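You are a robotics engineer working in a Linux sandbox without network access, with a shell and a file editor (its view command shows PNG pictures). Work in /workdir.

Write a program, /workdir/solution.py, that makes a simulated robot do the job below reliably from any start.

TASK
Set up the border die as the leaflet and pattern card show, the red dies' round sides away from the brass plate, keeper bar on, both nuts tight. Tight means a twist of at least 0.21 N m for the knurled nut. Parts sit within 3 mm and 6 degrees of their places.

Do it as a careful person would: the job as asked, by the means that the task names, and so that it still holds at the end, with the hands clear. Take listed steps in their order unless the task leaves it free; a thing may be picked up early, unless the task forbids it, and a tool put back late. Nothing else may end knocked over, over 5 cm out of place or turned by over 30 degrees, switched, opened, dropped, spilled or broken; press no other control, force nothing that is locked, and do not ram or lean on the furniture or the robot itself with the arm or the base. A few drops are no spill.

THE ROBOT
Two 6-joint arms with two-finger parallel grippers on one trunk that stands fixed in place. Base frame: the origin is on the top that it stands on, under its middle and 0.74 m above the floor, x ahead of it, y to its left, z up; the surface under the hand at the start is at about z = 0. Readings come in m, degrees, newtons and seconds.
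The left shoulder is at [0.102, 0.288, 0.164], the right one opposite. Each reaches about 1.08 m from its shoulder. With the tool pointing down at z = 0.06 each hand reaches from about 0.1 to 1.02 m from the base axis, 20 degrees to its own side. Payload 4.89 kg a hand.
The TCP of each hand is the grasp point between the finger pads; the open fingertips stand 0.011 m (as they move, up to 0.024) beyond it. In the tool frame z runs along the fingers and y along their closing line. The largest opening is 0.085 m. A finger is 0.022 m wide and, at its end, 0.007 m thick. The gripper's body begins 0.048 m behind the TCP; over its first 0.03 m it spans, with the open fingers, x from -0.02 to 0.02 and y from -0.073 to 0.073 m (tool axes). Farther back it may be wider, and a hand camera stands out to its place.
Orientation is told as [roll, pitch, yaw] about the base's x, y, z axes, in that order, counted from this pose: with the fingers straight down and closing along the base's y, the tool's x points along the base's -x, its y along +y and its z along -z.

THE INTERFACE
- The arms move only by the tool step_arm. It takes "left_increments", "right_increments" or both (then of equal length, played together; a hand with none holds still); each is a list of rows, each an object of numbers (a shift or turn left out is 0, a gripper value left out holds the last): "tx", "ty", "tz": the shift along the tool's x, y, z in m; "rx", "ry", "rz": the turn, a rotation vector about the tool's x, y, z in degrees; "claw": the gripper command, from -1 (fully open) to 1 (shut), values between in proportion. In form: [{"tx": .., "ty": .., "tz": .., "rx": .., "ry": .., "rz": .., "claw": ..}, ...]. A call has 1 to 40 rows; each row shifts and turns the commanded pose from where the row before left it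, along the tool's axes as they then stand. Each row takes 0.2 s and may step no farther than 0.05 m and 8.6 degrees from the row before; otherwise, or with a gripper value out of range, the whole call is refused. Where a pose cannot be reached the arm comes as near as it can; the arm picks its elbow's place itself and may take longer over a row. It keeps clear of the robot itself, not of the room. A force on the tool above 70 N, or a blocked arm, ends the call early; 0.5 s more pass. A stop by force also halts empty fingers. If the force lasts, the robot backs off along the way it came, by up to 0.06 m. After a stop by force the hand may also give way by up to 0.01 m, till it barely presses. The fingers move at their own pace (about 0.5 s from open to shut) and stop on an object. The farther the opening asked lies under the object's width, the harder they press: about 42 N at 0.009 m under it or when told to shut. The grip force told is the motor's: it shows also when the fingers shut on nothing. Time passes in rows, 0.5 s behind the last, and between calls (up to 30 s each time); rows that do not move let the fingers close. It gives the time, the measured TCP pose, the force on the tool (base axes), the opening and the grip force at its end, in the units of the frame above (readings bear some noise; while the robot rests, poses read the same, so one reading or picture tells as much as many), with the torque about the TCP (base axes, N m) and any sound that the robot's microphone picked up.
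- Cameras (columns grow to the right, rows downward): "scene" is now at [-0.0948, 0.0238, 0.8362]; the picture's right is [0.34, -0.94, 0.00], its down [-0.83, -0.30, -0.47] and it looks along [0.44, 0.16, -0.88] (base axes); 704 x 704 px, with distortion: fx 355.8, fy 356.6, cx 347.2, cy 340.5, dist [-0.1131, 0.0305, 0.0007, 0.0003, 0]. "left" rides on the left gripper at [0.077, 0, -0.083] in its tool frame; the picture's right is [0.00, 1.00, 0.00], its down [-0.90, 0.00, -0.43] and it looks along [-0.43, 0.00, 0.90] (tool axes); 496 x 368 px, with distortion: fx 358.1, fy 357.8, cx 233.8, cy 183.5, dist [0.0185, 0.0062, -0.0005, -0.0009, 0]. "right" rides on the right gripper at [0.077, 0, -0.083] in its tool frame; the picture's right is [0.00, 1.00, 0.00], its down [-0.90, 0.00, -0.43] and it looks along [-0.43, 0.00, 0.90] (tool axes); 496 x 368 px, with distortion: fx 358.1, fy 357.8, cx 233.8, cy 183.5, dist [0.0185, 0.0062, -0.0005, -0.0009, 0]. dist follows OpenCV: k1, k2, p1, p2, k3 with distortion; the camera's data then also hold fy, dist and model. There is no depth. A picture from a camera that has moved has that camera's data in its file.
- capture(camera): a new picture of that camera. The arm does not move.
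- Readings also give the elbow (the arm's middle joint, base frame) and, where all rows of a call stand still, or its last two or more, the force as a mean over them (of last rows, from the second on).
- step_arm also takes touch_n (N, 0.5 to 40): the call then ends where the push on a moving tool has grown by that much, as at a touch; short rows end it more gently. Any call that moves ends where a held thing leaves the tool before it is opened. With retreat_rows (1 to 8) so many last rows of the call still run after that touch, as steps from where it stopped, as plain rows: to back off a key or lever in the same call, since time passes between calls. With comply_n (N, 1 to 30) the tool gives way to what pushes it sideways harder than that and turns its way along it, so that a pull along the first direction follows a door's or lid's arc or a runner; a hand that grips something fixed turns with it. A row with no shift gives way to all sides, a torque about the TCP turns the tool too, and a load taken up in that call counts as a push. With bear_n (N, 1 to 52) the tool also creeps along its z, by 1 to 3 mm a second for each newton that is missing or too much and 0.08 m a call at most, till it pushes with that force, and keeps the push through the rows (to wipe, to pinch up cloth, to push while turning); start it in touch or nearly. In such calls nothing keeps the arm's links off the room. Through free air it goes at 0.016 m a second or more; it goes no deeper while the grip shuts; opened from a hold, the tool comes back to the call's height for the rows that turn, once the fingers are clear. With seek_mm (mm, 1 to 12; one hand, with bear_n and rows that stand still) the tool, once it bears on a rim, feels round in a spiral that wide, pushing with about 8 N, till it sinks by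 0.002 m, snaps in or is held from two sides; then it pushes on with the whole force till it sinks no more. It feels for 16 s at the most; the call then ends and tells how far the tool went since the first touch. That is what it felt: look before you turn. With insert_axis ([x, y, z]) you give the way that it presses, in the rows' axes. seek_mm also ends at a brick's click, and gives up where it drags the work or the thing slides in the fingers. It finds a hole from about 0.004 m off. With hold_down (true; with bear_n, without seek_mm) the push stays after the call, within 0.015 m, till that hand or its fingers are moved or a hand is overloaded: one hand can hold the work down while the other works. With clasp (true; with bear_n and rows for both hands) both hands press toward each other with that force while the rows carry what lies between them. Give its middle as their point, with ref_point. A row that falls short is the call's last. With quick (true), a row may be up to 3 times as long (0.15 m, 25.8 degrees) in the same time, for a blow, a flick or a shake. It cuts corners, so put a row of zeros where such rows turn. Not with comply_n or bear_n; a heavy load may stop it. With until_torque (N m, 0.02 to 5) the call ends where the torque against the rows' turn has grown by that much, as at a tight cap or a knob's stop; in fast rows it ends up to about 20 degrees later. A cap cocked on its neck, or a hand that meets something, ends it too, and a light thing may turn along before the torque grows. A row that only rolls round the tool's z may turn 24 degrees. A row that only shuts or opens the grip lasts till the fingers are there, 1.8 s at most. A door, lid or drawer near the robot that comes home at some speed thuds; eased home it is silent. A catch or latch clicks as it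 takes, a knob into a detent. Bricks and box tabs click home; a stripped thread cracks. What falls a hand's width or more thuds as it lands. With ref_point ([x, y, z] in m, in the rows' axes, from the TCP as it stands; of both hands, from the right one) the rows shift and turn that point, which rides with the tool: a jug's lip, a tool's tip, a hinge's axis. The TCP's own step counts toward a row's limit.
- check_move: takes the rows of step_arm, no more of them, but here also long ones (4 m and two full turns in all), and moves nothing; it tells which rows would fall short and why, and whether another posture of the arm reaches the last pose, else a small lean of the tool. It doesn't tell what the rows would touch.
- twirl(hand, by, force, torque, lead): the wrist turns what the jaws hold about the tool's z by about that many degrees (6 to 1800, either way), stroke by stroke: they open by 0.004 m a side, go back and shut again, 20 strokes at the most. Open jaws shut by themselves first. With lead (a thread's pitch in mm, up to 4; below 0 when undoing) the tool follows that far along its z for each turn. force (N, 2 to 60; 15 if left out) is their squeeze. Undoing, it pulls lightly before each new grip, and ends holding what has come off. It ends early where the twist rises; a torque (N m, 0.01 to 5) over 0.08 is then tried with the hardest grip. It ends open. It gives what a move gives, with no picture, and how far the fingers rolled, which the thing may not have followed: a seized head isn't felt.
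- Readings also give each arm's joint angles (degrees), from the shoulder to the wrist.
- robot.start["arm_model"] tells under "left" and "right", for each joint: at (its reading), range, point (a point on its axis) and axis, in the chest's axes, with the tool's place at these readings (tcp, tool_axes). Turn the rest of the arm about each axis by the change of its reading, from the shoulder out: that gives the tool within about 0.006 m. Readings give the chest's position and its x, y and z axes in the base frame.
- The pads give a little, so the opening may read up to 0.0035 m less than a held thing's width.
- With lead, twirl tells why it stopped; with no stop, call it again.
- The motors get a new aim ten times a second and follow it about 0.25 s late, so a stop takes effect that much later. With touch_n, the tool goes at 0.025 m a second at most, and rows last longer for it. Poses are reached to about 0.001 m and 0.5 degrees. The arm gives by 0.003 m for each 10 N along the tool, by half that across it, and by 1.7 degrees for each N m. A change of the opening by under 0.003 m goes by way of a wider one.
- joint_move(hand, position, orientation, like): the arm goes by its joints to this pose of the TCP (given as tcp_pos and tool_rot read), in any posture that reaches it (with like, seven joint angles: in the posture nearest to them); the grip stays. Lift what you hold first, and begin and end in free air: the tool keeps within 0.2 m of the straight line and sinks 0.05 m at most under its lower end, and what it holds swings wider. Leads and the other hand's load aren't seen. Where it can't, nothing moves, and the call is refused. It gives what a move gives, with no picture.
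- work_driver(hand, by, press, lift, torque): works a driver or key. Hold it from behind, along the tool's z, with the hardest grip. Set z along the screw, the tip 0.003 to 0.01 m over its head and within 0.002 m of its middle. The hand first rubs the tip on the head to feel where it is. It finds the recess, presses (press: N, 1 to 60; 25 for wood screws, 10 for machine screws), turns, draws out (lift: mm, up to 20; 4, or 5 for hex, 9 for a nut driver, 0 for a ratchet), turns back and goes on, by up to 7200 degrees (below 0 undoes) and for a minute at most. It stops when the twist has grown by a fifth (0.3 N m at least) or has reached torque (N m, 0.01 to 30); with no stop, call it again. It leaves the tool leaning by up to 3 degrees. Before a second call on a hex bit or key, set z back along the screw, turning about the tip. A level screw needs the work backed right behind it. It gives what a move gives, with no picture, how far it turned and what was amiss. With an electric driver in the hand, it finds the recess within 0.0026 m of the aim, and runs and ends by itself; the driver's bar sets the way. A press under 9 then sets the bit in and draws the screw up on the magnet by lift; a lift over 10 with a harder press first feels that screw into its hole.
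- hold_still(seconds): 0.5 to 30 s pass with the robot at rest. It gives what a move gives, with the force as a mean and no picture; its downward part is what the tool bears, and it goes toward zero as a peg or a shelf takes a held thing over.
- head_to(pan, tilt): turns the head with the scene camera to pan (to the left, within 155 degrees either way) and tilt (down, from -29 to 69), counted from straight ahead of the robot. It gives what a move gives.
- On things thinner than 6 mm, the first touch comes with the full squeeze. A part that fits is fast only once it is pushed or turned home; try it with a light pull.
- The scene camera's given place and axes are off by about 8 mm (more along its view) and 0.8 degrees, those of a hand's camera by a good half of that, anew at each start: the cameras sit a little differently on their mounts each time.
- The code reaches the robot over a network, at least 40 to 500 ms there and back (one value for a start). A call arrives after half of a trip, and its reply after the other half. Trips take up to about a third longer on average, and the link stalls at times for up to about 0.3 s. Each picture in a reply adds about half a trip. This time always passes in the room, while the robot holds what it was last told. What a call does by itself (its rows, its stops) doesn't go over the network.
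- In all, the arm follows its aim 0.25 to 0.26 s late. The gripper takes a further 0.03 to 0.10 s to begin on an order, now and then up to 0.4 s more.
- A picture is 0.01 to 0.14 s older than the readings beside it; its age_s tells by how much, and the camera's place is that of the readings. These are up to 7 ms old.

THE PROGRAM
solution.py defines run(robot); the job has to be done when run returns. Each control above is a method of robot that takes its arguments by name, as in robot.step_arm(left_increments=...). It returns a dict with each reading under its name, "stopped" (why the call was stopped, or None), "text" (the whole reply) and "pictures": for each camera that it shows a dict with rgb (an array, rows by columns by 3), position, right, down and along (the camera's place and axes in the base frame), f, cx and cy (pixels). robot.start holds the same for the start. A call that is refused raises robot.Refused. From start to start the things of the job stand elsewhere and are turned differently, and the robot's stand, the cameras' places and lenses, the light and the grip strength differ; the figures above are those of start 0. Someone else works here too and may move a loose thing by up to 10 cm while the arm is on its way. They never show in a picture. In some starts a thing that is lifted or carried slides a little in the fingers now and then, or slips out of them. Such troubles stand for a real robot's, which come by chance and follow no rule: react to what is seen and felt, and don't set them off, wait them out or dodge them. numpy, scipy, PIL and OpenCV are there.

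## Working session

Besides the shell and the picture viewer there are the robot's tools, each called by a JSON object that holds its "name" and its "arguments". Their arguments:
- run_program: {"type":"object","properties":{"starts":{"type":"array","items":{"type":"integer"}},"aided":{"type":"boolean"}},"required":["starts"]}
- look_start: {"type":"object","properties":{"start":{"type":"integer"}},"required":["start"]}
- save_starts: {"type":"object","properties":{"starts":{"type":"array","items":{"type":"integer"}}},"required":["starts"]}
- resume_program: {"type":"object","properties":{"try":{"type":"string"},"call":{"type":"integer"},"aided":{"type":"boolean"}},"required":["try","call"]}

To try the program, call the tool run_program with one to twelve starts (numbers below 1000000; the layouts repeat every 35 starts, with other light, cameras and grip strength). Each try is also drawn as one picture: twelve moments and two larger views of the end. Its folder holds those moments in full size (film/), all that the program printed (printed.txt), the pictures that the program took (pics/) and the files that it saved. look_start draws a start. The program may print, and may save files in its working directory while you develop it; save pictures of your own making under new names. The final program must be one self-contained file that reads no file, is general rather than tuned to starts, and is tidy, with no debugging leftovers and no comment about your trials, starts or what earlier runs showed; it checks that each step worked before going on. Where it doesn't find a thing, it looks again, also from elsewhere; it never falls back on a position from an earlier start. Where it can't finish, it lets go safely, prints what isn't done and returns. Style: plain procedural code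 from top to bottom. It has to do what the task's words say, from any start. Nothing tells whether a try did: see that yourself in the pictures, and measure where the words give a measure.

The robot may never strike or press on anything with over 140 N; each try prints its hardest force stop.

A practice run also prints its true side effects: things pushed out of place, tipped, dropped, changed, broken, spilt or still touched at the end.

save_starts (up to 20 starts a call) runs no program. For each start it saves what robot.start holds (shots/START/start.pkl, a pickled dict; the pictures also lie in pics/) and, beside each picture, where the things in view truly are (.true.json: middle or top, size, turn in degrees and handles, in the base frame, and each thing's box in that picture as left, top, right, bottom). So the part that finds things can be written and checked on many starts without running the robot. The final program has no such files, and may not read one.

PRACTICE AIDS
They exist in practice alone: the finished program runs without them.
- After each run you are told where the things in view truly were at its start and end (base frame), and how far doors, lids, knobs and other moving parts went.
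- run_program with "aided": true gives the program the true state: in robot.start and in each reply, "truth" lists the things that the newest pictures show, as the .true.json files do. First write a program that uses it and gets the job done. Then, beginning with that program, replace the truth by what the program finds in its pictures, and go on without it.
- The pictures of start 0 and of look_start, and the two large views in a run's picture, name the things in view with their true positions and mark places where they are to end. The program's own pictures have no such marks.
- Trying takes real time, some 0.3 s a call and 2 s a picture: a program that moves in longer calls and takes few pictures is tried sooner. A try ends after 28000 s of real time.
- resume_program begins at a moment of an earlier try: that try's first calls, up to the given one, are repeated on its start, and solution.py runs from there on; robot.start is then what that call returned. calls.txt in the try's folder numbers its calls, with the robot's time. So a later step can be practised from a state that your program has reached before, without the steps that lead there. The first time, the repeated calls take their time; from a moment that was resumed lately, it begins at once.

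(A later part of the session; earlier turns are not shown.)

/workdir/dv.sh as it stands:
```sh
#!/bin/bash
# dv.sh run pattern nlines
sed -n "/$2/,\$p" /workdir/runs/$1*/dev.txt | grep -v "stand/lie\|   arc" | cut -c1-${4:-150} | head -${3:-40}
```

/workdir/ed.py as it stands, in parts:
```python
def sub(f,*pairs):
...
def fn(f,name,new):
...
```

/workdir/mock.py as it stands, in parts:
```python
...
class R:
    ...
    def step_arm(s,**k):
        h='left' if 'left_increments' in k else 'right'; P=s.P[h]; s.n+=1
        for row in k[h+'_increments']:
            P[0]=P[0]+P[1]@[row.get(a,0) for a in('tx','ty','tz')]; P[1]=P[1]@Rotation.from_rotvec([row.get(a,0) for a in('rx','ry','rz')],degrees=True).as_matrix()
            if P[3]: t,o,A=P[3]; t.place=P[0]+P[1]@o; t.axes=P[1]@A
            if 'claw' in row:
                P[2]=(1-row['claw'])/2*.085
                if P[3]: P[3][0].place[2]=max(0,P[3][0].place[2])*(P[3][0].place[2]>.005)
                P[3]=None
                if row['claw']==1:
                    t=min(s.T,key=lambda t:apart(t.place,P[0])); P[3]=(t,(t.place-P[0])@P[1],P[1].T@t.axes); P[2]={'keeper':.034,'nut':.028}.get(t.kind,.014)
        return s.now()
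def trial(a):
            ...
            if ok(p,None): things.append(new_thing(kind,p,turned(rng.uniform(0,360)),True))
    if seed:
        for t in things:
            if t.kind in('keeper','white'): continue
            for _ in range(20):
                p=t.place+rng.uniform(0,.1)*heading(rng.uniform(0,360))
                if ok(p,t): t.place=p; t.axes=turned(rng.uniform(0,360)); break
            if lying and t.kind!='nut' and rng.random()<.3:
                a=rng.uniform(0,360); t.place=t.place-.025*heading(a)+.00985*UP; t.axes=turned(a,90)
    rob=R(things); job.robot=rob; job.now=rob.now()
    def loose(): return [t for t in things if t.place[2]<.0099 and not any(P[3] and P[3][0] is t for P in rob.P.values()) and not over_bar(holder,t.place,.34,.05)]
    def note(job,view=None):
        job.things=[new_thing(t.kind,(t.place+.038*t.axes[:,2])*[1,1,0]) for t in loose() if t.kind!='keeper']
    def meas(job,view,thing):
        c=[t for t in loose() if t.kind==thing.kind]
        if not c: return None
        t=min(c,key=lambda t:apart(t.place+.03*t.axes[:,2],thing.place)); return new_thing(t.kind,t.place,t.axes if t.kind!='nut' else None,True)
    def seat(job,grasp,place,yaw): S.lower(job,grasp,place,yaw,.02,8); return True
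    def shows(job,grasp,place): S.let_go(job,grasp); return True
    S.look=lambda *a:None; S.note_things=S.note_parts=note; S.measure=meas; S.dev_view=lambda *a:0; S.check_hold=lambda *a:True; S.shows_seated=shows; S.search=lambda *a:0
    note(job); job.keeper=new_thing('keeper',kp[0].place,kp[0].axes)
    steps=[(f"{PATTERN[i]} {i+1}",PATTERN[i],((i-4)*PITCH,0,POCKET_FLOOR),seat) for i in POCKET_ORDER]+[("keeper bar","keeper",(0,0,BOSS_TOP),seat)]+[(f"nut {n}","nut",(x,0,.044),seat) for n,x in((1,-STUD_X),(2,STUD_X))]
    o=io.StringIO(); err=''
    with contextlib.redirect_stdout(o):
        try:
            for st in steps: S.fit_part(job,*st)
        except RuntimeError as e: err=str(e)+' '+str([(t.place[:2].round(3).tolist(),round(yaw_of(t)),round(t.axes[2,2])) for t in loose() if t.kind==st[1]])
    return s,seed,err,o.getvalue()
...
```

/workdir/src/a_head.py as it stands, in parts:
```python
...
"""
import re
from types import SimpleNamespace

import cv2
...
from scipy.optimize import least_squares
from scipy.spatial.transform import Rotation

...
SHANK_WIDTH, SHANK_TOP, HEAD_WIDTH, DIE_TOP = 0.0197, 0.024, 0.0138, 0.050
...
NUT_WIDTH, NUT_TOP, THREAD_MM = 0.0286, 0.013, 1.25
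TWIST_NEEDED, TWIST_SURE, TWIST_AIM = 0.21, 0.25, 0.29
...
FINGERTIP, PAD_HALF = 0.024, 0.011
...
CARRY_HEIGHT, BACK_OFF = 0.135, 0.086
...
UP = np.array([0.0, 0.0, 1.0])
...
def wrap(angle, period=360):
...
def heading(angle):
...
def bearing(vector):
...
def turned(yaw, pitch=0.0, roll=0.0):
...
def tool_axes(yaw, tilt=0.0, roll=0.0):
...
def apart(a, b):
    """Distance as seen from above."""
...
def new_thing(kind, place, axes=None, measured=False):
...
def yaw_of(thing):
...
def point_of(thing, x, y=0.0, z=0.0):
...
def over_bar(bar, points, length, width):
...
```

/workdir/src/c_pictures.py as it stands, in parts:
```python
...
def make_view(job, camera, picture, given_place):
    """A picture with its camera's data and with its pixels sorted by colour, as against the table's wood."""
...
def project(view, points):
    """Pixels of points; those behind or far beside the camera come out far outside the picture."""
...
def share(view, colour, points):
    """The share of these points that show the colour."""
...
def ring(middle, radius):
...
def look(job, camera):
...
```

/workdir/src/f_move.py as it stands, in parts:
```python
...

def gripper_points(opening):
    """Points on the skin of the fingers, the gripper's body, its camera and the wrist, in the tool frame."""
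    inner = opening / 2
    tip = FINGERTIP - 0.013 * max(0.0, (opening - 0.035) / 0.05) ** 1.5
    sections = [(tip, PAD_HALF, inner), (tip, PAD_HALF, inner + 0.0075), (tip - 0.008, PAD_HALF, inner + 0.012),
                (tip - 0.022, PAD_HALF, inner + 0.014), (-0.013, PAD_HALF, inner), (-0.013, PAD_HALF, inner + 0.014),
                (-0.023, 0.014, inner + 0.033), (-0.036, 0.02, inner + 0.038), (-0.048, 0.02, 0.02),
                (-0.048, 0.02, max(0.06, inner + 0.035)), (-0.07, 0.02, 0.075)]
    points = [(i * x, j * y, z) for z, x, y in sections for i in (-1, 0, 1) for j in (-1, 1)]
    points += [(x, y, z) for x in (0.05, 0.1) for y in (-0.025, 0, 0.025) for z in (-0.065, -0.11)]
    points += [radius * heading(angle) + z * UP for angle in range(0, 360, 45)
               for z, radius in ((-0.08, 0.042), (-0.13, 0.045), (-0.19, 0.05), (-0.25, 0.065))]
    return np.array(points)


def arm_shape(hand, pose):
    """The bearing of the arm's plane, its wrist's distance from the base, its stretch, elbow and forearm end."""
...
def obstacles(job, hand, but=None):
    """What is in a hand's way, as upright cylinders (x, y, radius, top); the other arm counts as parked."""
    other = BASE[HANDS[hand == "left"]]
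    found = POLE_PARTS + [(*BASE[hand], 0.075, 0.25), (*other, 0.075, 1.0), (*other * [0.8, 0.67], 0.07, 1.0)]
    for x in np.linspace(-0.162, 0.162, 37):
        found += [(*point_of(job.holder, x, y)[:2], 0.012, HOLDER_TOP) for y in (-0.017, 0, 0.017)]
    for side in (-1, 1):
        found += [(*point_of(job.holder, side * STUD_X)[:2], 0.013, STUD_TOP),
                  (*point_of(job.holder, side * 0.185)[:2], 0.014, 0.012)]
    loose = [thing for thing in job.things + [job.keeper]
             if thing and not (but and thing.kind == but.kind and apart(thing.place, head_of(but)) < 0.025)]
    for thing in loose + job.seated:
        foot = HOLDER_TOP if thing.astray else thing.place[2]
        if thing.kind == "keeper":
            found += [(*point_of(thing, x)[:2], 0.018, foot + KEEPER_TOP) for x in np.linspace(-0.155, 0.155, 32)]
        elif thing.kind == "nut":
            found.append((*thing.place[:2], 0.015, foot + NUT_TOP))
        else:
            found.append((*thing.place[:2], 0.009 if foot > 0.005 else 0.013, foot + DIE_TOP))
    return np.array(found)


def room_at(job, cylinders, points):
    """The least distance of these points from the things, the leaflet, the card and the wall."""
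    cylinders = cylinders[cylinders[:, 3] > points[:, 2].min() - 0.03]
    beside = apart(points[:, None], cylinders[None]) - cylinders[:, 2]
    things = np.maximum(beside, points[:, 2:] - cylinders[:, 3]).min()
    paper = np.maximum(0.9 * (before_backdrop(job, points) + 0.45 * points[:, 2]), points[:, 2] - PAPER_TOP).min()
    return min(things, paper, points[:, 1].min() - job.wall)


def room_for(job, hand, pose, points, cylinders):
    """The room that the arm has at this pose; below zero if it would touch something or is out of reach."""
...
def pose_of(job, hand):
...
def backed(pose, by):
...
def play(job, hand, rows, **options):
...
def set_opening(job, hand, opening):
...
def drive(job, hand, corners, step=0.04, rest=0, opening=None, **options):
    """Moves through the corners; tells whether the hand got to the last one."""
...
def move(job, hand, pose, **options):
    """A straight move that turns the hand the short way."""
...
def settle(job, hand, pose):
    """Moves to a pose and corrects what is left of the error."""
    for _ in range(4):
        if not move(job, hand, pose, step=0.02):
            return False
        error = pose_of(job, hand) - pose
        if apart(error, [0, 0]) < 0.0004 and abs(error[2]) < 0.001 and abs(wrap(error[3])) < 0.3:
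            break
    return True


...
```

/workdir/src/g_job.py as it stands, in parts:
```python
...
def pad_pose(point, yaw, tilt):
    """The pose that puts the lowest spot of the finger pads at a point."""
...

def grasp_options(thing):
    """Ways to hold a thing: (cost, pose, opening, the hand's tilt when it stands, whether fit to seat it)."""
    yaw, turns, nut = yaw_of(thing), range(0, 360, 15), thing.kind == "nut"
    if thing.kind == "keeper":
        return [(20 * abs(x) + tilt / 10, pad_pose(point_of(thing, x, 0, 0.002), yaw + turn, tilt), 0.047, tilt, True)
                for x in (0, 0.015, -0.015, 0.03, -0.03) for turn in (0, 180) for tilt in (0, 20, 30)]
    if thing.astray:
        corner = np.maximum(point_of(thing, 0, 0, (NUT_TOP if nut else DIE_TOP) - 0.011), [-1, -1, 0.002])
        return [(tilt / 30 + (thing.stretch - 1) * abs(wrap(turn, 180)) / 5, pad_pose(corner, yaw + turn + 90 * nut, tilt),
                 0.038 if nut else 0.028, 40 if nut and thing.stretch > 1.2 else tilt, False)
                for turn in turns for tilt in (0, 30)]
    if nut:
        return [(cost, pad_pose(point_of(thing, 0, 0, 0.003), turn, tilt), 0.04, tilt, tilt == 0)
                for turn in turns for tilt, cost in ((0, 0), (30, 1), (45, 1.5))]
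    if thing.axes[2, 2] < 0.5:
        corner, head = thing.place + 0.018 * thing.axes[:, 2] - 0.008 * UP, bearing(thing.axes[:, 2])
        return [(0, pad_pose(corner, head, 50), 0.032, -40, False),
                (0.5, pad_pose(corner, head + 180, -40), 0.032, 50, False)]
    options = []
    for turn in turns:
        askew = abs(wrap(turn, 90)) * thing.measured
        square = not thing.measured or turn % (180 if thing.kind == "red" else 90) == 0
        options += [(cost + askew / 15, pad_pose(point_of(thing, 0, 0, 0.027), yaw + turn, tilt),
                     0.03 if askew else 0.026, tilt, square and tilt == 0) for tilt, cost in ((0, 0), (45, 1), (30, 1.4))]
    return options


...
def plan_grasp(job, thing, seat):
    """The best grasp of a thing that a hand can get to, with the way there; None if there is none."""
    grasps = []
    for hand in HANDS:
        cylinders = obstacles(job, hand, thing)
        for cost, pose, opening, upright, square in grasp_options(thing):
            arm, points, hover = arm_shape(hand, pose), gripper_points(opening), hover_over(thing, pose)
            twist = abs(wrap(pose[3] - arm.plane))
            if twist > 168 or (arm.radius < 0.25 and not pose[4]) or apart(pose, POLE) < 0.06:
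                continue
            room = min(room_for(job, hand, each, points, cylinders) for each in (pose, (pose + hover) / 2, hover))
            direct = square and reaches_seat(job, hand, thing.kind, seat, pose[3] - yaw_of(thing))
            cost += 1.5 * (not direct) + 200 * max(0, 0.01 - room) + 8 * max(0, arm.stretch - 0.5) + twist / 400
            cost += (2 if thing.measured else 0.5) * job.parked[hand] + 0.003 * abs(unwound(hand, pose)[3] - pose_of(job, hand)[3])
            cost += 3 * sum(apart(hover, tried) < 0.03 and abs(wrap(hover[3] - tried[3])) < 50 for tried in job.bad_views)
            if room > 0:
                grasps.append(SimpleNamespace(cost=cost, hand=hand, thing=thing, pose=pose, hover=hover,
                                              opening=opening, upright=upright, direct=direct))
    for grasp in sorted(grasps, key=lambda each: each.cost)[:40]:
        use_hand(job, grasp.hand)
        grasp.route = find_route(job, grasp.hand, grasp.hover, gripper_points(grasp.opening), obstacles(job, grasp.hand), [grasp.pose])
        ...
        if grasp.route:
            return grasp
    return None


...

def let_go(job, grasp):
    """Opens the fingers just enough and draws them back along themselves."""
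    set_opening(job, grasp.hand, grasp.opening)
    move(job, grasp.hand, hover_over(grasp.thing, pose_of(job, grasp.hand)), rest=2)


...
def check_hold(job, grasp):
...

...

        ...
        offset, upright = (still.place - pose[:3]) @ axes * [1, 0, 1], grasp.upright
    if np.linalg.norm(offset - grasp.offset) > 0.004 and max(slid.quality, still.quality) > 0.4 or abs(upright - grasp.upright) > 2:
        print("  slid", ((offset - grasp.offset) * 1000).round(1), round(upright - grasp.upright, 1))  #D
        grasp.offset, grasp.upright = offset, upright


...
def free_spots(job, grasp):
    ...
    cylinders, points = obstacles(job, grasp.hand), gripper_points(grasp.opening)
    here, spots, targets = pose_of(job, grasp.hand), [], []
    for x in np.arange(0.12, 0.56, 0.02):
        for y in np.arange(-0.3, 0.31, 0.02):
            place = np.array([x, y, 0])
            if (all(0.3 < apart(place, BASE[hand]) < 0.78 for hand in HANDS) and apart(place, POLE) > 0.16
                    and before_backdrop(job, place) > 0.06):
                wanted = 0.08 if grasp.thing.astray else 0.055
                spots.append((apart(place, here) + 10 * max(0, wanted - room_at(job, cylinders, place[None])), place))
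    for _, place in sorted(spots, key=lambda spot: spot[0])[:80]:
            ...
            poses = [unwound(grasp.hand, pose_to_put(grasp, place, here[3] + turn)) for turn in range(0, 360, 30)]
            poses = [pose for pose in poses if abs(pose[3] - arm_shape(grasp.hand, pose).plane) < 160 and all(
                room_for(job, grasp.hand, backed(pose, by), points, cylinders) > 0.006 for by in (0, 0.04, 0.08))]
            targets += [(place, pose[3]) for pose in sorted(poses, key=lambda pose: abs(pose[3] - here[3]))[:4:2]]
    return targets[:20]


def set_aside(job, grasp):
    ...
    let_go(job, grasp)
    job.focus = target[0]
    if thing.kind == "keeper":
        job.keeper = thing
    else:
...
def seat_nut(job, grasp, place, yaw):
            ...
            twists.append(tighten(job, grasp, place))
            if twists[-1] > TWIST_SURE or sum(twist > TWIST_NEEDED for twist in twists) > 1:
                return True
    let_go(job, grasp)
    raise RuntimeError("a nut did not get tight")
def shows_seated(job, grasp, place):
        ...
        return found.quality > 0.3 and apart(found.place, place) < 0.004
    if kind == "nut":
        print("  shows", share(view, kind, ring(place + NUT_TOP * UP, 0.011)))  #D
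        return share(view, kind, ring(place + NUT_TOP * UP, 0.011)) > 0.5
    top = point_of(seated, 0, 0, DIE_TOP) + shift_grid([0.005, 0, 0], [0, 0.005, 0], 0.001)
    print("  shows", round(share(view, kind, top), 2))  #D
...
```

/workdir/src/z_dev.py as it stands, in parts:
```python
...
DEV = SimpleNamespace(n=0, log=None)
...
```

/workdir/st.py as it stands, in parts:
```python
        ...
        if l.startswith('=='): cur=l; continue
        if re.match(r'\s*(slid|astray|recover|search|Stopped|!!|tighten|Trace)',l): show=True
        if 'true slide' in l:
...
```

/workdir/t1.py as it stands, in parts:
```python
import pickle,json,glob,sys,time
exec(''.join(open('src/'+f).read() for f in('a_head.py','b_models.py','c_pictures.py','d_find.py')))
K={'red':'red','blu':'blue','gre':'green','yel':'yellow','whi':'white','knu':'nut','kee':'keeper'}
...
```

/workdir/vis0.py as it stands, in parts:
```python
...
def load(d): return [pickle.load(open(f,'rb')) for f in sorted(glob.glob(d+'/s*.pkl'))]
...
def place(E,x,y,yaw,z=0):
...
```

```bash
cd /workdir; awk '$1>=258 && $1<=278' runs/020_start34/log.txt | cut -c1-200; ./dv.sh 020_start34 "== red die for pocket 9" 26 120 | grep -v "vs truth\|true slide\|hold"
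```

```text
259 step_arm right t=391.4 [0.102, -0.151, 0.1389] [0.0, 0.0, 32.8] F[-0.3, 0.4, -1.2] M[0.06, 0.01, -0.02] w=0.0603 g=0.1 {'right_increments': 18} None | 
262 step_arm right t=394.1 [0.102, -0.151, 0.1389] [0.0, 0.1, 32.8] F[-0.1, -0.2, 0.6] M[0.02, 0.03, 0.0] w=0.0266 g=0.0 {'right_increments': 1} None | 
263 step_arm right t=395.6 [0.103, -0.1514, 0.0819] [-0.4, -0.1, 32.3] F[0.0, 0.1, -1.0] M[-0.03, 0.0, 0.01] w=0.0266 g=0.1 {'right_increments': 3} None | 
264 step_arm right t=396.7 [0.1038, -0.1499, 0.0797] [0.3, 0.0, 31.8] F[0.9, 0.4, 0.0] M[0.01, 0.01, 0.01] w=0.0266 g=0.2 {'right_increments': 1} None | 
265 step_arm right t=397.8 [0.1023, -0.1501, 0.0812] [-0.1, 0.3, 32.3] F[0.1, 0.8, 0.6] M[0.01, 0.01, 0.02] w=0.0266 g=0.0 {'right_increments': 1} None | 
266 step_arm right t=398.9 [0.1031, -0.1502, 0.0813] [0.1, -0.4, 31.8] F[-1.0, 0.3, -0.3] M[-0.01, -0.03, 0.0] w=0.0266 g=0.0 {'right_increments': 1} None | 
267 step_arm right t=401.1 [0.1027, -0.149, 0.0501] [-0.1, 0.1, 32.2] F[0.0, 0.7, 0.7] M[0.02, -0.01, 0.01] w=0.0266 g=0.0 {'right_increments': 7, 'touch_n': 8} None | 
268 step_arm right t=402.2 [0.1024, -0.1509, 0.0511] [-0.1, 0.2, 32.2] F[0.5, -0.6, -1.0] M[-0.02, 0.0, 0.02] w=0.0266 g=0.0 {'right_increments': 1} None | 
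269 step_arm right t=403.3 [0.1034, -0.1508, 0.0511] [0.4, -0.1, 31.7] F[0.3, 1.3, -0.2] M[0.02, -0.01, 0.02] w=0.0266 g=0.0 {'right_increments': 1} None | 
270 step_arm right t=404.4 [0.1024, -0.1496, 0.0519] [-0.4, -0.3, 32.2] F[0.4, -0.1, 0.2] M[0.02, -0.01, -0.04] w=0.0266 g=0.0 {'right_increments': 1} None | 
271 step_arm right t=405.5 [0.1036, -0.1509, 0.0519] [-0.1, 0.2, 32.2] F[0.0, 0.9, -0.3] M[0.01, -0.03, 0.01] w=0.0266 g=0.1 {'right_increments': 1} None | 
272 step_arm right t=406.8 [0.1035, -0.1508, 0.052] [0.0, 0.1, 32.2] F[-0.1, -0.2, 0.4] M[-0.01, 0.04, 0.01] w=0.0139 g=36.7 {'right_increments': 1} None | 
273 step_arm right t=407.9 [0.1033, -0.1509, 0.0599] [-0.1, 0.2, 32.2] F[0.7, -0.7, -0.8] M[0.02, 0.03, -0.06] w=0.0139 g=36.5 {'right_increments': 1} None | 
274 step_arm right t=409.3 [0.1038, -0.1529, 0.1413] [0.3, 0.4, 32.1] F[0.2, 0.4, -0.9] M[-0.06, 0.02, 0.0] w=0.0139 g=36.8 {'right_increments': 3} None | 
276 step_arm right t=412.6 [0.3246, -0.1018, 0.1359] [-0.3, -0.2, 90.0] F[-0.2, -0.4, -1.1] M[0.04, 0.01, -0.03] w=0.0139 g=36.7 {'right_increments': 10} None | 
278 step_arm right t=414.3 [0.3243, -0.1039, 0.1363] [0.2, 0.3, 89.9] F[-0.2, -0.9, -0.5] M[0.0, -0.01, 0.0] w=0.0139 g=36.8 {'right_increments': 1} None | 
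== red die for pocket 9 465.6
search red
  plan red right [ 0.283 -0.058  0.051  0.     0.   ] 1.9 True True
   measured red [ 0.2821 -0.058   0.0001] 136.7 up 1.0 q 0.69
  plan red right [  0.284  -0.059   0.053 331.706  30.   ] 5.43 False True
   measured red [ 0.2816 -0.0582  0.    ] -41.6 up 1.0 q 0.5
  plan red right [  0.283  -0.06    0.053 -41.55   30.   ] 4.94 False True
   measured red [ 0.282  -0.0582  0.    ] 38.9 up 1.0 q 0.54
  took 0.0139 36.5 [-0.0246 -0.      0.0474] [-0.3, 0.1, -1.0]
  lowered 1.3 [ 0.6 -0.5  1.3  0.2  0.1] True [0.8, 0.2, 0.2]
  plan red right [  0.42   -0.08    0.051 330.      0.   ] 0.18 True True
   measured red [ 0.4162 -0.0766  0.0001] 142.5 up 1.0 q 0.76
  plan red right [  0.416  -0.077   0.051 322.452   0.   ] 0.19 True True
  took 0.0138 36.5 [-0.      0.      0.0512] [0.7, 0.4, 0.8]
  lowered -0.2 [ 0.2  0.2 -0.2 -0.   0.1] True [-0.5, -0.2, -0.4]
  shows 0.84
== keeper bar 623.9
  plan keeper right [ 0.2   -0.08   0.026 90.     0.   ] 0.11 True True
   measured keeper [ 0.1984 -0.0784 -0.    ] -90.8 up 1.0 q 0.81
```

```bash
cd /workdir; grep -n "vs truth" runs/020_start34/dev.txt | sed -n 14,19p; awk '$1>=218 && $1<=233' runs/020_start34/log.txt | cut -c1-220; ls shots/0/pics shots/27/pics
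```

```text
92:   vs truth #197 [-0.2  0.7 -0.5] yaw 0.2 tilt 0
101:   vs truth #209 [0.2 0.1 0.1] yaw -1.1 tilt 0
106:   vs truth #212 [0.3 0.3 0.1] yaw 1.1 tilt 0
112:   vs truth #230 [-0.   0.1  0.1] yaw 0.6 tilt 0
116:   vs truth #245 [-0.3 -0.3 -0.8] yaw 0.2 tilt 0
126:   vs truth #257 [ 0.2 -0.2  0.1] yaw 0.6 tilt 0
218 step_arm left t=330.0 [0.3056, -0.0422, 0.0722] [-0.2, 45.2, 33.1] F[-1.1, -0.6, -0.1] M[-0.04, 0.02, -0.02] w=0.0302 g=0.0 {'left_increments': 7, 'touch_n': 8} stopped in row 3 (left hand): the force on the tool cha
219 step_arm left t=331.1 [0.3059, -0.0422, 0.0725] [-0.1, 45.2, 33.1] F[0.2, 1.0, 0.0] M[0.03, 0.0, -0.01] w=0.0302 g=0.0 {'left_increments': 1} None | 
220 step_arm left t=332.9 [0.3582, -0.0085, 0.1324] [-0.1, 45.2, 33.1] F[-0.3, 0.2, 0.1] M[0.0, 0.01, 0.03] w=0.0302 g=0.0 {'left_increments': 5} None | 
221 step_arm left t=334.4 [0.3581, -0.0085, 0.1323] [-0.1, 45.2, 33.1] F[0.5, -0.2, 0.3] M[0.03, 0.01, 0.0] w=0.0849 g=0.1 {'left_increments': 1} None | 
224 step_arm left t=339.9 [0.3166, 0.2622, 0.6222] [0.2, 0.2, -5.1] F[0.7, -0.4, -0.5] M[-0.02, -0.01, 0.01] w=0.0502 g=0.0 {'left_increments': 17} None | 
226 step_arm right t=344.4 [0.3311, -0.047, 0.1518] [-0.1, 25.0, 58.7] F[0.6, 0.1, -0.2] M[-0.03, 0.01, -0.04] w=0.0852 g=0.1 {'right_increments': 16} None | 
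229 step_arm right t=347.9 [0.2522, -0.1983, 0.1353] [-0.2, 0.0, 44.8] F[0.1, 0.2, 0.1] M[0.01, 0.0, 0.03] w=0.0852 g=0.0 {'right_increments': 7} None | 
232 step_arm right t=350.7 [0.2523, -0.1982, 0.1353] [-0.2, 0.0, 44.8] F[0.3, -1.0, 1.2] M[-0.03, 0.01, 0.02] w=0.026 g=0.0 {'right_increments': 1} None | 
233 step_arm right t=352.2 [0.2512, -0.1978, 0.0816] [0.4, 0.2, 37.5] F[1.0, -0.6, 1.1] M[0.01, -0.01, -0.02] w=0.026 g=0.0 {'right_increments': 3} None | 
shots/0/pics:
000_left.json
000_left.png
000_left.true.json
000_right.json
000_right.png
000_right.true.json
000_scene.json
000_scene.png
000_scene.true.json

shots/27/pics:
000_left.json
000_left.png
000_left.true.json
000_right.json
000_right.png
000_right.true.json
000_scene.json
000_scene.png
000_scene.true.json
```

```bash
cd /workdir; cat devlib.py | head -30; cat > t13.py <<'E'
from devlib import *
ims=[]
for s,h in ((0,'right'),(0,'left'),(27,'left')):
    st=pickle.load(open(f'shots/{s}/start.pkl','rb')); job=SimpleNamespace(wood_colour={},mount={c:np.zeros(6) for c in('scene','left','right')})
    p=st['pictures']['scene']; v=make_view(job,'scene',p,p['position'])
    r,t,y=st[h+'_tool_rot']; A=tool_axes(y,t,r); P=np.array(st[h+'_tcp_pos'])
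    px=project(v,P+gripper_points(.085)@A.T); c=px.mean(0).astype(int)
    im=cv2.resize(p['rgb'][:,:,::-1],None,fx=3,fy=3,interpolation=cv2.INTER_CUBIC)
    im=np.clip(255*(im/255.)**.6,0,255).astype(np.uint8)
    for u in px: cv2.circle(im,tuple(((u+.5)*3).astype(int).tolist()),2,(0,255,0),-1)
    im=cv2.copyMakeBorder(im,300,300,300,300,0); ims.append(im[c[1]*3+30:c[1]*3+570,c[0]*3+80:c[0]*3+520])
cv2.imwrite('v/a.png',np.hstack(ims))
E
python t13.py
```

```text
import pickle,glob
import solution as S
from solution import *
def loadv(f,mount=None,job=None):
    v=pickle.load(open(f,'rb')); job=job or SimpleNamespace(wood_colour={})
    job.mount={v['camera']:v['mount'].copy() if mount is None else mount}; job.holder=v['holder']; job.wall=v['wall']; job.backdrop=v['backdrop']; job.keeper=None; job.things=[]; job.seated=v.get('seated',[]); job.dropped=v.get('dropped',set()); job.now=v['now']
    view=make_view(job,v['camera'],v['pic'],v['place']); view.clear=np.unpackbits(v['clear'])[:view.light.size].reshape(view.light.shape).astype(np.float32); view.truth=v['truth']; view.job=job; view.rgb=v['pic']['rgb']
    return view
KIND={'red':'red','blu':'blue','gre':'green','yel':'yellow','whi':'white','knu':'nut','kee':'keeper'}
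```

View /workdir/v/a.png

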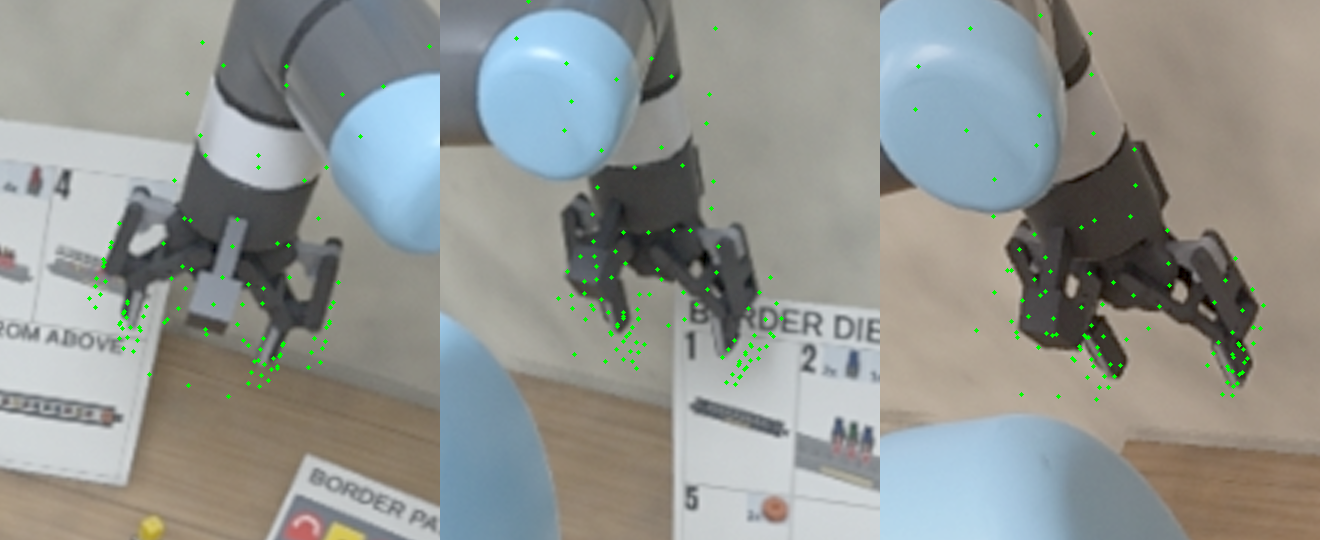

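```bash
cd /workdir; cp -r src src_020; cat > e1.py <<'E'
from ed import *
sub('a_head.py','from scipy.spatial.transform import Rotation','from scipy.spatial.distance import cdist\nfrom scipy.spatial.transform import Rotation')
fn('f_move.py','gripper_points','''
def gripper_points(opening):
    """Points on the skin of the fingers, the gripper's body, its camera and the wrist, in the tool frame."""
    inner = opening / 2
    tip = FINGERTIP - 0.013 * max(0.0, (opening - 0.035) / 0.05) ** 1.5
    points = [(x, y, z) for x in (0.05, 0.075, 0.1) for y in (-0.025, 0, 0.025) for z in (-0.065, -0.11)]
    for z in np.r_[np.linspace(tip, 0.003, 4), np.arange(-0.005, -0.11, -0.008)]:
        thick = np.interp(z, (-0.036, -0.013), (0.02, PAD_HALF))
        outer = np.interp(z, (-0.07, -0.048, -0.036, -0.023, -0.013, tip - 0.008, tip),
                          (0.075, max(0.06, inner + 0.035), *(inner + np.array([0.038, 0.033, 0.014, 0.012, 0.0075]))))
        points += [(x, side * outer, z) for x in (-thick, 0, thick) for side in (-1, 1)]
        points += [(x, side * (inner if z > -0.04 else outer / 3), z) for x in (-thick, thick) for side in (-1, 1)]
    for z in np.arange(-0.08, -0.26, -0.018):
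        points += [np.interp(z, (-0.25, -0.17), (0.065, 0.047)) * heading(angle) + z * UP for angle in range(0, 360, 30)]
    return np.array(points)
''')
sub('f_move.py','beside = apart(points[:, None], cylinders[None]) - cylinders[:, 2]','beside = cdist(points[:, :2], cylinders[:, :2]) - cylinders[:, 2]',
 '0.009 if foot > 0.005 else 0.013','0.0095 if foot > 0.005 else 0.013',
 '''    """Moves to a pose and corrects what is left of the error."""''','''    """Moves gently to a pose and corrects what is left of the error; gives up at a touch."""''',
 'if not move(job, hand, pose, step=0.02):','if not move(job, hand, pose, step=0.01, touch_n=10):')
fn('g_job.py','grasp_options','''
def lying_grasps(die):
    """Ways to hold a lying die so that a quarter turn of the hand stands it up, or just to lay it elsewhere."""
    head = bearing(die.axes[:, 2])
    shank, middle = (die.place + along * heading(head) - 0.008 * UP for along in (0.018, DIE_TOP / 2))
    options = [(0, pad_pose(shank, head, 50), 0.032, -40, False), (0.5, pad_pose(shank, head + 180, -40), 0.032, 50, False)]
    for turn, tilt in product(range(0, 360, 15), (0, 30, 45)):
        across, askew = abs(wrap(turn, 180)) < 45, abs(wrap(turn, 90))
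        if askew <= (30 if across else 15):
            options.append((3 + tilt / 45 + askew / 15, pad_pose(shank if across else middle, head + turn, tilt),
                            0.032 + askew / 3000 if across else 0.066, tilt, False))
    return options


def grasp_options(thing):
    """Ways to hold a thing: (cost, pose, opening, the hand's tilt to put it down, whether fit to seat it)."""
    yaw, turns, nut = yaw_of(thing), range(0, 360, 15), thing.kind == "nut"
    if thing.kind == "keeper":
        return [(20 * abs(x) + tilt / 10, pad_pose(point_of(thing, x, 0, 0.002), yaw + turn, tilt), 0.047, tilt, True)
                for x in (0, 0.015, -0.015, 0.03, -0.03) for turn in (0, 180) for tilt in (0, 20, 30)]
    if thing.astray:
        corner = np.maximum(point_of(thing, 0, 0, (NUT_TOP if nut else DIE_TOP) - 0.011), [-1, -1, 0.002])
        return [(tilt / 30 + (thing.stretch - 1) * abs(wrap(turn, 180)) / 5, pad_pose(corner, yaw + turn + 90 * nut, tilt),
                 0.038 if nut else 0.028, 40 if nut and thing.stretch > 1.2 else tilt, False)
                for turn in turns for tilt in (0, 30)]
    if nut:
        return [(cost, pad_pose(point_of(thing, 0, 0, 0.003), turn, tilt), 0.04, tilt, tilt == 0)
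                for turn in turns for tilt, cost in ((0, 0), (30, 1), (45, 1.5))]
    if thing.axes[2, 2] < 0.5:
        return lying_grasps(thing)
    options = []
    for turn in turns:
        askew = abs(wrap(turn, 90)) * thing.measured
        square = not thing.measured or turn % (180 if thing.kind == "red" else 90) == 0
        options += [(cost + askew / 15, pad_pose(point_of(thing, 0, 0, 0.027), yaw + turn, tilt),
                     0.03 if askew else 0.026, tilt, square and tilt == 0) for tilt, cost in ((0, 0), (45, 1), (30, 1.4))]
    return options
''')
sub('a_head.py','import re\n','import re\nfrom itertools import product\n')
sub('g_job.py','for each in (pose, (pose + hover) / 2, hover))','for each in (pose, hover))',
'''    if np.linalg.norm(offset - grasp.offset) > 0.004 and max(slid.quality, still.quality) > 0.4 or abs(upright - grasp.upright) > 2:
''','''    leans = abs(upright - grasp.upright) > (2 if kind == "keeper" else 8)
    if leans or np.linalg.norm(offset - grasp.offset) > 0.004 and max(slid.quality, still.quality) > 0.4:
''','''        grasp.offset, grasp.upright = offset, upright
''','''        grasp.offset, grasp.upright = (offset, upright) if leans else (np.r_[grasp.offset[:2], offset[2]], grasp.upright)
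''',
'''            poses = [pose for pose in poses if abs(pose[3] - arm_shape(grasp.hand, pose).plane) < 160 and all(
                room_for(job, grasp.hand, backed(pose, by), points, cylinders) > 0.006 for by in (0, 0.04, 0.08))]
''','''            poses = [pose for pose in poses if suits(pose) and (not relay or suits(pad_pose(
                place, bearing(grasp.thing.axes[:, 2]) + pose[3] - grasp.pose[3], 50)))]
''',
'''    here, spots, targets = pose_of(job, grasp.hand), [], []
''','''    here, spots, targets = pose_of(job, grasp.hand), [], []
    relay = grasp.thing.axes[2, 2] < 0.5 and grasp.upright == grasp.pose[4]

    def suits(pose):
        return (abs(wrap(pose[3] - arm_shape(grasp.hand, pose).plane)) < 155
                and all(room_for(job, grasp.hand, backed(pose, by), points, cylinders) > 0.008 for by in (0, BACK_OFF)))

''',
'''wanted = 0.08 if grasp.thing.astray else 0.055''','''wanted = 0.08 if grasp.thing.astray or relay else 0.055''',
'''    job.focus = target[0]
''','''    job.focus = target[0]
    job.failures = [(kind, place) for kind, place in job.failures if apart(place, job.focus) > 0.06]
''',
'''            if twists[-1] > TWIST_SURE or sum(twist > TWIST_NEEDED for twist in twists) > 1:
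                return True
''','''            if twists[-1] > TWIST_SURE or sum(twist > TWIST_NEEDED for twist in twists) > 1:
                return True
''',
'''    if kind == "nut":
        print("  shows", share(view, kind, ring(place + NUT_TOP * UP, 0.011)))  #D
        return share(view, kind, ring(place + NUT_TOP * UP, 0.011)) > 0.5
''','',
'''    let_go(job, grasp)
    view, seated = look(job, grasp.hand), new_thing(kind, place, job.holder.axes)
''','''    let_go(job, grasp)
    if kind == "nut":
        return True
    view, seated = look(job, grasp.hand), new_thing(kind, place, job.holder.axes)
''')
E
python e1.py; cat >> src/z_dev.py <<'E'


# deliberate drops, to practise the recovery
DROPS = {}
_carry = carry


def carry(job, grasp, targets):
    target = _carry(job, grasp, targets)
    if not hasattr(DEV, "rng"):
        DEV.rng = np.random.default_rng(int(abs(job.robot.start["left_tcp_pos"][0]) * 1e4) + DROPS.get("seed", 0)); DEV.drops = {}
    kind = grasp.thing.kind if grasp.thing.kind in ("nut", "keeper") else "die"
    chance, most = DROPS.get(kind, (0, 0))
    if target and target[0][2] > 0.005 and DEV.drops.get(kind, 0) < most and DEV.rng.random() < chance:
        DEV.drops[kind] = DEV.drops.get(kind, 0) + 1
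        pose = pose_of(job, grasp.hand)
        off = np.r_[DEV.rng.uniform(-1, 1, 2) * ([0.04, 0.03] if kind == "keeper" else [0.025, 0.04]), 0, DEV.rng.uniform(-1, 1) * (20 if kind == "keeper" else 40), 0]
        if abs((pose + off)[3] - arm_shape(grasp.hand, pose + off).plane) > 165: off[3] *= -1
        drive(job, grasp.hand, [pose + off])
        set_opening(job, grasp.hand, 0.05); play(job, grasp.hand, [{}] * 5); set_opening(job, grasp.hand, 0)
        r = job.robot.capture(camera="scene")
        print("  DROP", kind, off.round(3), [(t["centre"], t["yaw"], t["tilt"]) for t in r.get("truth") or [] if t["name"][:3] == {"nut": "knu"}.get(grasp.thing.kind, grasp.thing.kind[:3]) and apart(t["centre"], pose) < .12])
        return None
    return target
E
sed -i 's/(slid|astray|recover|search|Stopped|!!|tighten|Trace)/(slid|astray|recover|search|Stopped|!!|tighten|Trace|DROP)/' st.py
cat build.py; python build.py; sed -i 's/S.search=lambda \*a:0/S.search=lambda *a:0; S.approach_astray=S.approach; S.carry=S._carry/' mock.py; time python mock.py 1 lying
```

```text
import sys,glob,re
final='final' in sys.argv
s=''.join(open(f).read() for f in sorted(glob.glob('/workdir/src/[a-y]_*.py')))
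if final: s=''.join(l for l in s.splitlines(True) if not l.rstrip().endswith('#D'))
else: s+=open('/workdir/src/z_dev.py').read()
compile(s,'solution.py','exec'); open('/workdir/solution.py','w').write(s); print(len(s.splitlines()),'lines')
1524 lines
35 trials; took 17.3
(0, 100, 'the red 9 could not be put in [([0.24, 0.224], -120, 0)]')
(10, 110, 'the red 9 could not be put in [([0.499, -0.338], -34, 0)]')
(18, 118, 'the yellow 8 could not be put in [([0.19, -0.164], -72, 0)]')
(26, 126, 'the red 9 could not be put in [([0.244, -0.153], -35, 0)]')
(34, 134, 'the nut 2 could not be put in [([0.554, -0.288], -20, 1)]')
real	4m32.901s
user	8m6.490s
sys	0m52.187s
```

```bash
cd /workdir; (python mock.py one 0 100 lying > v/m0.txt &  python mock.py one 26 126 lying > v/m26.txt; wait); for f in v/m0.txt v/m26.txt; do sed -n '/== red 9/,$p' $f | cut -c1-110 | head -14; echo; done; python - <<'E'
import pickle
L=pickle.load(open('lay.pkl','rb'))
for s in (0,10,18,26,34): print(s,L[s][1].round(3),L[s][2],[(t['name'][:4],t['centre'][:2],t['yaw']) for t in L[s][0] if t['name'][:3] in('kee','pat','die','whi')])
E
```

```text
== red 9 197
  plan red left [  0.218   0.193   0.051 330.      0.   ] 0.19 True True
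  plan red left [  0.218   0.193   0.051 330.      0.   ] 0.01 True True
  plan red left [  0.218   0.193   0.051 330.      0.   ] 0.01 True True
  plan red left [  0.218   0.193   0.051 330.      0.   ] 0.01 True True
  plan red left [  0.218   0.193   0.051 330.      0.   ] 0.01 True True
  plan red left [  0.218   0.193   0.051 330.      0.   ] 0.01 True True
  plan red left [  0.218   0.193   0.051 330.      0.   ] 0.01 True True
  plan red left [  0.218   0.193   0.051 330.      0.   ] 0.01 True True
  plan red left [  0.218   0.193   0.051 330.      0.   ] 0.01 True True
  plan red left [  0.218   0.193   0.051 330.      0.   ] 0.01 True True
  plan red left [  0.218   0.193   0.051 330.      0.   ] 0.01 True True
  plan red left [  0.218   0.193   0.051 330.      0.   ] 0.01 True True
  plan red left [  0.218   0.193   0.051 330.      0.   ] 0.01 True True

== red 9 195
  plan red right [ 0.127 -0.311  0.052  0.    45.   ] 3.03 False True
  plan red right [ 0.116 -0.298  0.028 15.88  30.   ] 5.46 False True
  plan red right [ 0.116 -0.298  0.028 15.88  30.   ] 5.42 False True
  took 0.014 20 [-0.007   0.      0.0171] 0
  lowered -40.0 [  0.   0. -40.  -0.   0.] False 0
  plan red right [  0.22   -0.16    0.051 285.      0.   ] 0.27 True True
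  plan red right [  0.22   -0.16    0.017  15.88  -40.   ] 2.36 False False
  plan red right [   0.216   -0.161    0.016 -164.12    50.   ] 2.66 False False
  plan red right [  0.22   -0.16    0.016 -74.12    0.   ] 4.77 False True
  plan red right [  0.22   -0.16    0.017  15.88  -40.   ] 2.35 False False
  plan red right [   0.216   -0.161    0.016 -164.12    50.   ] 2.66 False False
  plan red right [  0.22   -0.16    0.016 -74.12    0.   ] 4.77 False True
  took 0.014 20 [-0.     0.     0.016] 0

0 [0.281 0.155 0.   ] -0.5800000000000001 [('keep', [0.185, 0.259], 91.0), ('die ', [0.584, 0.248], -80.0), ('patt', [0.495, -0.268], -97.0), ('whit', [0.27, -0.17], -96.0), ('whit', [0.205, 0.47], 7.0)]
10 [ 0.318 -0.093 -0.   ] -0.8 [('keep', [0.19, -0.079], -79.0), ('die ', [0.633, -0.119], -101.0), ('patt', [0.531, -0.558], -75.0), ('whit', [0.32, -0.42], -96.0), ('whit', [0.255, 0.22], 7.0)]
18 [ 0.333 -0.058  0.   ] -0.788 [('keep', [0.221, -0.019], -85.0), ('die ', [0.607, -0.047], -97.0), ('whit', [0.32, -0.37], -96.0), ('patt', [0.587, -0.481], -74.0), ('whit', [0.255, 0.27], 7.0)]
26 [0.321 0.114 0.   ] -0.616 [('keep', [0.245, 0.188], -93.0), ('die ', [0.623, 0.044], -94.0), ('whit', [0.32, -0.22], -96.0)]
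34 [ 0.321 -0.045 -0.   ] -0.756 [('keep', [0.198, -0.078], -91.0), ('patt', [0.504, -0.489], -85.0), ('die ', [0.61, 0.065], -96.0), ('whit', [0.32, -0.37], -96.0), ('whit', [0.255, 0.27], 7.0)]
```

```bash
cd /workdir; python - <<'E'
s=open('mock.py').read()
s=s.replace("P[3][0].place[2]=max(0,P[3][0].place[2])*(P[3][0].place[2]>.005)","P[3][0].place[2]=.00985 if P[3][0].axes[2,2]<.5 else max(0,P[3][0].place[2])*(P[3][0].place[2]>.005)")
s=s.replace("a=rng.uniform(0,360); t.place=t.place-.025*heading(a)+.00985*UP; t.axes=turned(a,90)","a=rng.uniform(0,360)\n                if not any(over_bar(holder,t.place+u*heading(a),.42,.078) or over_bar(kp[0],t.place+u*heading(a),.36,.056) for u in(-.025,.025)): t.place=t.place-.025*heading(a)+.00985*UP; t.axes=turned(a,90)")
open('mock.py','w').write(s)
E
python - <<'E'
import re
s=open('/workdir/src/z_dev.py').read()
s=s.replace('DROPS = {}','DROPS = {}  #DROPS')
open('/workdir/src/z_dev.py','w').write(s)
open('/workdir/drops.sh','w').write('''#!/bin/bash
sed -i "s/^DROPS = .*#DROPS/DROPS = {$1}  #DROPS/" /workdir/src/z_dev.py; cd /workdir; python build.py
''')
E
chmod +x drops.sh; ./drops.sh ""; nproc
```

```text
1524 lines
2
```

{"name": "run_program", "arguments": {"starts": [9,5,34,6], "aided": true}}

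```text
start 9: the program ran to its end; ended at 1695 s after 1098 calls; force stops 0; side effects: none; picture: runs/021_start9/film.png
truly, at the start (base frame, m): red scale die middle [0.207, 0.27, 0.025], turned 7.0 degrees; red scale die middle [0.291, -0.369, 0.025], turned 159.0 degrees; blue ring die middle [0.476, 0.153, 0.025], turned -103.0 degrees; green star die middle [0.216, 0.383, 0.025], turned -155.0 degrees; red scale die middle [0.379, -0.309, 0.025], turned -74.0 degrees; yellow dot die middle [0.416, 0.039, 0.025], turned -20.0 degrees; red scale die middle [0.206, -0.418, 0.025], turned 32.0 degrees; keeper bar middle [0.214, -0.158, 0.005], turned -102.0 degrees; knurled nut middle [0.05, 0.112, 0.007], turned -47.0 degrees; knurled nut middle [0.438, -0.245, 0.007], turned 50.0 degrees; die leaflet middle [0.641, -0.114, 0.133], turned -95.0 degrees; white line die middle [0.32, -0.42, 0.025], turned -96.0 degrees; pattern card middle [0.581, -0.531, 0.05], turned -108.0 degrees; white line die middle [0.255, 0.22, 0.025], turned 7.0 degrees
truly, at the end (base frame, m): red scale die middle [0.325, 0.008, 0.035], turned -90.0 degrees; yellow dot die middle [0.325, -0.181, 0.035], turned -180.0 degrees; red scale die middle [0.325, -0.208, 0.035], turned -90.0 degrees; blue ring die middle [0.325, -0.073, 0.035], turned -180.0 degrees; green star die middle [0.325, -0.1, 0.035], turned -180.0 degrees; blue ring die middle [0.325, -0.127, 0.035], turned 0.0 degrees; red scale die middle [0.325, -0.046, 0.035], turned -90.0 degrees; yellow dot die middle [0.325, -0.019, 0.035], turned 0.0 degrees; red scale die middle [0.325, -0.154, 0.035], turned -90.0 degrees; keeper bar middle [0.325, -0.099, 0.039], turned -90.0 degrees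; knurled nut middle [0.325, -0.252, 0.051], turned -91.0 degrees; knurled nut middle [0.325, 0.052, 0.051], turned 33.0 degrees
calls 1098 cpu 95 []

start 5: the program ran to its end; ended at 1515 s after 831 calls; force stops 0; side effects: none; picture: runs/021_start5/film.png
truly, at the start (base frame, m): red scale die middle [0.405, -0.082, 0.025], turned 70.0 degrees; red scale die middle [0.404, -0.171, 0.025], turned -152.0 degrees; blue ring die middle [0.219, 0.292, 0.025], turned 144.0 degrees; green star die middle [0.164, 0.327, 0.025], turned -71.0 degrees; blue ring die middle [0.265, -0.395, 0.025], turned 73.0 degrees; red scale die middle [0.247, -0.216, 0.025], turned 9.0 degrees; yellow dot die middle [0.44, 0.211, 0.025], turned 66.0 degrees; red scale die middle [0.331, -0.514, 0.025], turned 4.0 degrees; keeper bar middle [0.19, -0.228, 0.005], turned -86.0 degrees; knurled nut middle [0.246, -0.016, 0.007], turned 4.0 degrees; knurled nut middle [0.462, -0.449, 0.007], turned 41.0 degrees; die leaflet middle [0.599, 0.012, 0.133], turned -93.0 degrees; white line die middle [0.32, -0.42, 0.025], turned -96.0 degrees; pattern card middle [0.611, -0.509, 0.05], turned -86.0 degrees
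truly, at the end (base frame, m): red scale die middle [0.325, -0.046, 0.035], turned -90.0 degrees; yellow dot die middle [0.325, -0.181, 0.035], turned 0.0 degrees; red scale die middle [0.325, -0.154, 0.035], turned -90.0 degrees; blue ring die middle [0.325, -0.127, 0.035], turned 179.0 degrees; green star die middle [0.325, -0.1, 0.035], turned -90.0 degrees; blue ring die middle [0.325, -0.073, 0.035], turned 90.0 degrees; red scale die middle [0.325, 0.008, 0.035], turned -90.0 degrees; yellow dot die middle [0.325, -0.019, 0.035], turned 0.0 degrees; red scale die middle [0.325, -0.208, 0.035], turned -90.0 degrees; keeper bar middle [0.324, -0.1, 0.039], turned -90.0 degrees; knurled nut middle [0.325, 0.052, 0.051], turned -63.0 degrees; knurled nut middle [0.325, -0.252, 0.051], turned 21.0 degrees
calls 831 cpu 60 []

start 34: the program ran to its end; ended at 1258 s after 639 calls; force stops 0; side effects: none; picture: runs/021_start34/film.png
truly, at the start (base frame, m): red scale die middle [0.282, -0.058, 0.025], turned 137.0 degrees; yellow dot die middle [0.279, -0.372, 0.025], turned 16.0 degrees; red scale die middle [0.252, -0.197, 0.025], turned 37.0 degrees; blue ring die middle [0.287, 0.374, 0.025], turned -179.0 degrees; green star die middle [0.312, 0.23, 0.025], turned -153.0 degrees; blue ring die middle [0.382, 0.041, 0.025], turned -153.0 degrees; red scale die middle [0.359, -0.42, 0.025], turned -26.0 degrees; yellow dot die middle [0.254, 0.054, 0.025], turned -178.0 degrees; red scale die middle [0.103, -0.15, 0.025], turned -148.0 degrees; keeper bar middle [0.198, -0.078, 0.005], turned -91.0 degrees; knurled nut middle [0.127, 0.143, 0.007], turned -139.0 degrees; knurled nut middle [0.53, -0.287, 0.007], turned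 -103.0 degrees; pattern card middle [0.504, -0.489, 0.05], turned -85.0 degrees; die leaflet middle [0.61, 0.065, 0.133], turned -96.0 degrees; white line die middle [0.32, -0.37, 0.025], turned -96.0 degrees; white line die middle [0.255, 0.27, 0.025], turned 7.0 degrees
truly, at the end (base frame, m): red scale die middle [0.325, 0.004, 0.035], turned -90.0 degrees; yellow dot die middle [0.325, -0.13, 0.035], turned 90.0 degrees; red scale die middle [0.325, -0.104, 0.035], turned -90.0 degrees; blue ring die middle [0.325, -0.077, 0.035], turned -90.0 degrees; green star die middle [0.325, -0.05, 0.035], turned -90.0 degrees; blue ring die middle [0.325, -0.023, 0.035], turned -90.0 degrees; red scale die middle [0.325, -0.158, 0.035], turned -90.0 degrees; yellow dot die middle [0.325, 0.031, 0.035], turned 180.0 degrees; red scale die middle [0.325, 0.058, 0.035], turned -90.0 degrees; keeper bar middle [0.325, -0.049, 0.039], turned -90.0 degrees; knurled nut middle [0.325, 0.102, 0.051], turned -140.0 degrees; knurled nut middle [0.325, -0.202, 0.051], turned -63.0 degrees
calls 639 cpu 45 []

start 6: the program ran to its end; ended at 993 s after 589 calls; force stops 0; side effects: none; picture: runs/021_start6/film.png
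truly, at the start (base frame, m): red scale die middle [0.243, 0.3, 0.025], turned -88.0 degrees; yellow dot die middle [0.313, -0.128, 0.025], turned 70.0 degrees; red scale die middle [0.166, 0.165, 0.025], turned 165.0 degrees; blue ring die middle [0.284, 0.339, 0.025], turned -37.0 degrees; green star die middle [0.366, 0.484, 0.025], turned 29.0 degrees; blue ring die middle [0.405, -0.054, 0.025], turned 177.0 degrees; red scale die middle [0.189, -0.325, 0.025], turned -45.0 degrees; yellow dot die middle [0.454, 0.14, 0.025], turned -69.0 degrees; red scale die middle [0.46, 0.085, 0.025], turned -158.0 degrees; keeper bar middle [0.235, 0.1, 0.005], turned -90.0 degrees; knurled nut middle [0.386, 0.42, 0.007], turned 96.0 degrees; knurled nut middle [0.437, 0.005, 0.007], turned -162.0 degrees; die leaflet middle [0.64, 0.099, 0.133], turned -95.0 degrees; white line die middle [0.32, -0.22, 0.025], turned -96.0 degrees; white line die middle [0.255, 0.42, 0.025], turned 7.0 degrees
truly, at the end (base frame, m): red scale die middle [0.325, 0.208, 0.035], turned -90.0 degrees; yellow dot die middle [0.325, 0.019, 0.035], turned 90.0 degrees; red scale die middle [0.325, 0.046, 0.035], turned -89.0 degrees; blue ring die middle [0.325, 0.073, 0.035], turned 0.0 degrees; green star die middle [0.325, 0.1, 0.035], turned 90.0 degrees; blue ring die middle [0.325, 0.127, 0.035], turned 180.0 degrees; red scale die middle [0.325, -0.008, 0.035], turned -90.0 degrees; yellow dot die middle [0.325, 0.181, 0.035], turned 0.0 degrees; red scale die middle [0.325, 0.154, 0.035], turned -90.0 degrees; keeper bar middle [0.325, 0.1, 0.039], turned -90.0 degrees; knurled nut middle [0.325, -0.052, 0.051], turned 46.0 degrees; knurled nut middle [0.325, 0.252, 0.051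], turned -172.0 degrees
calls 589 cpu 43 []
```

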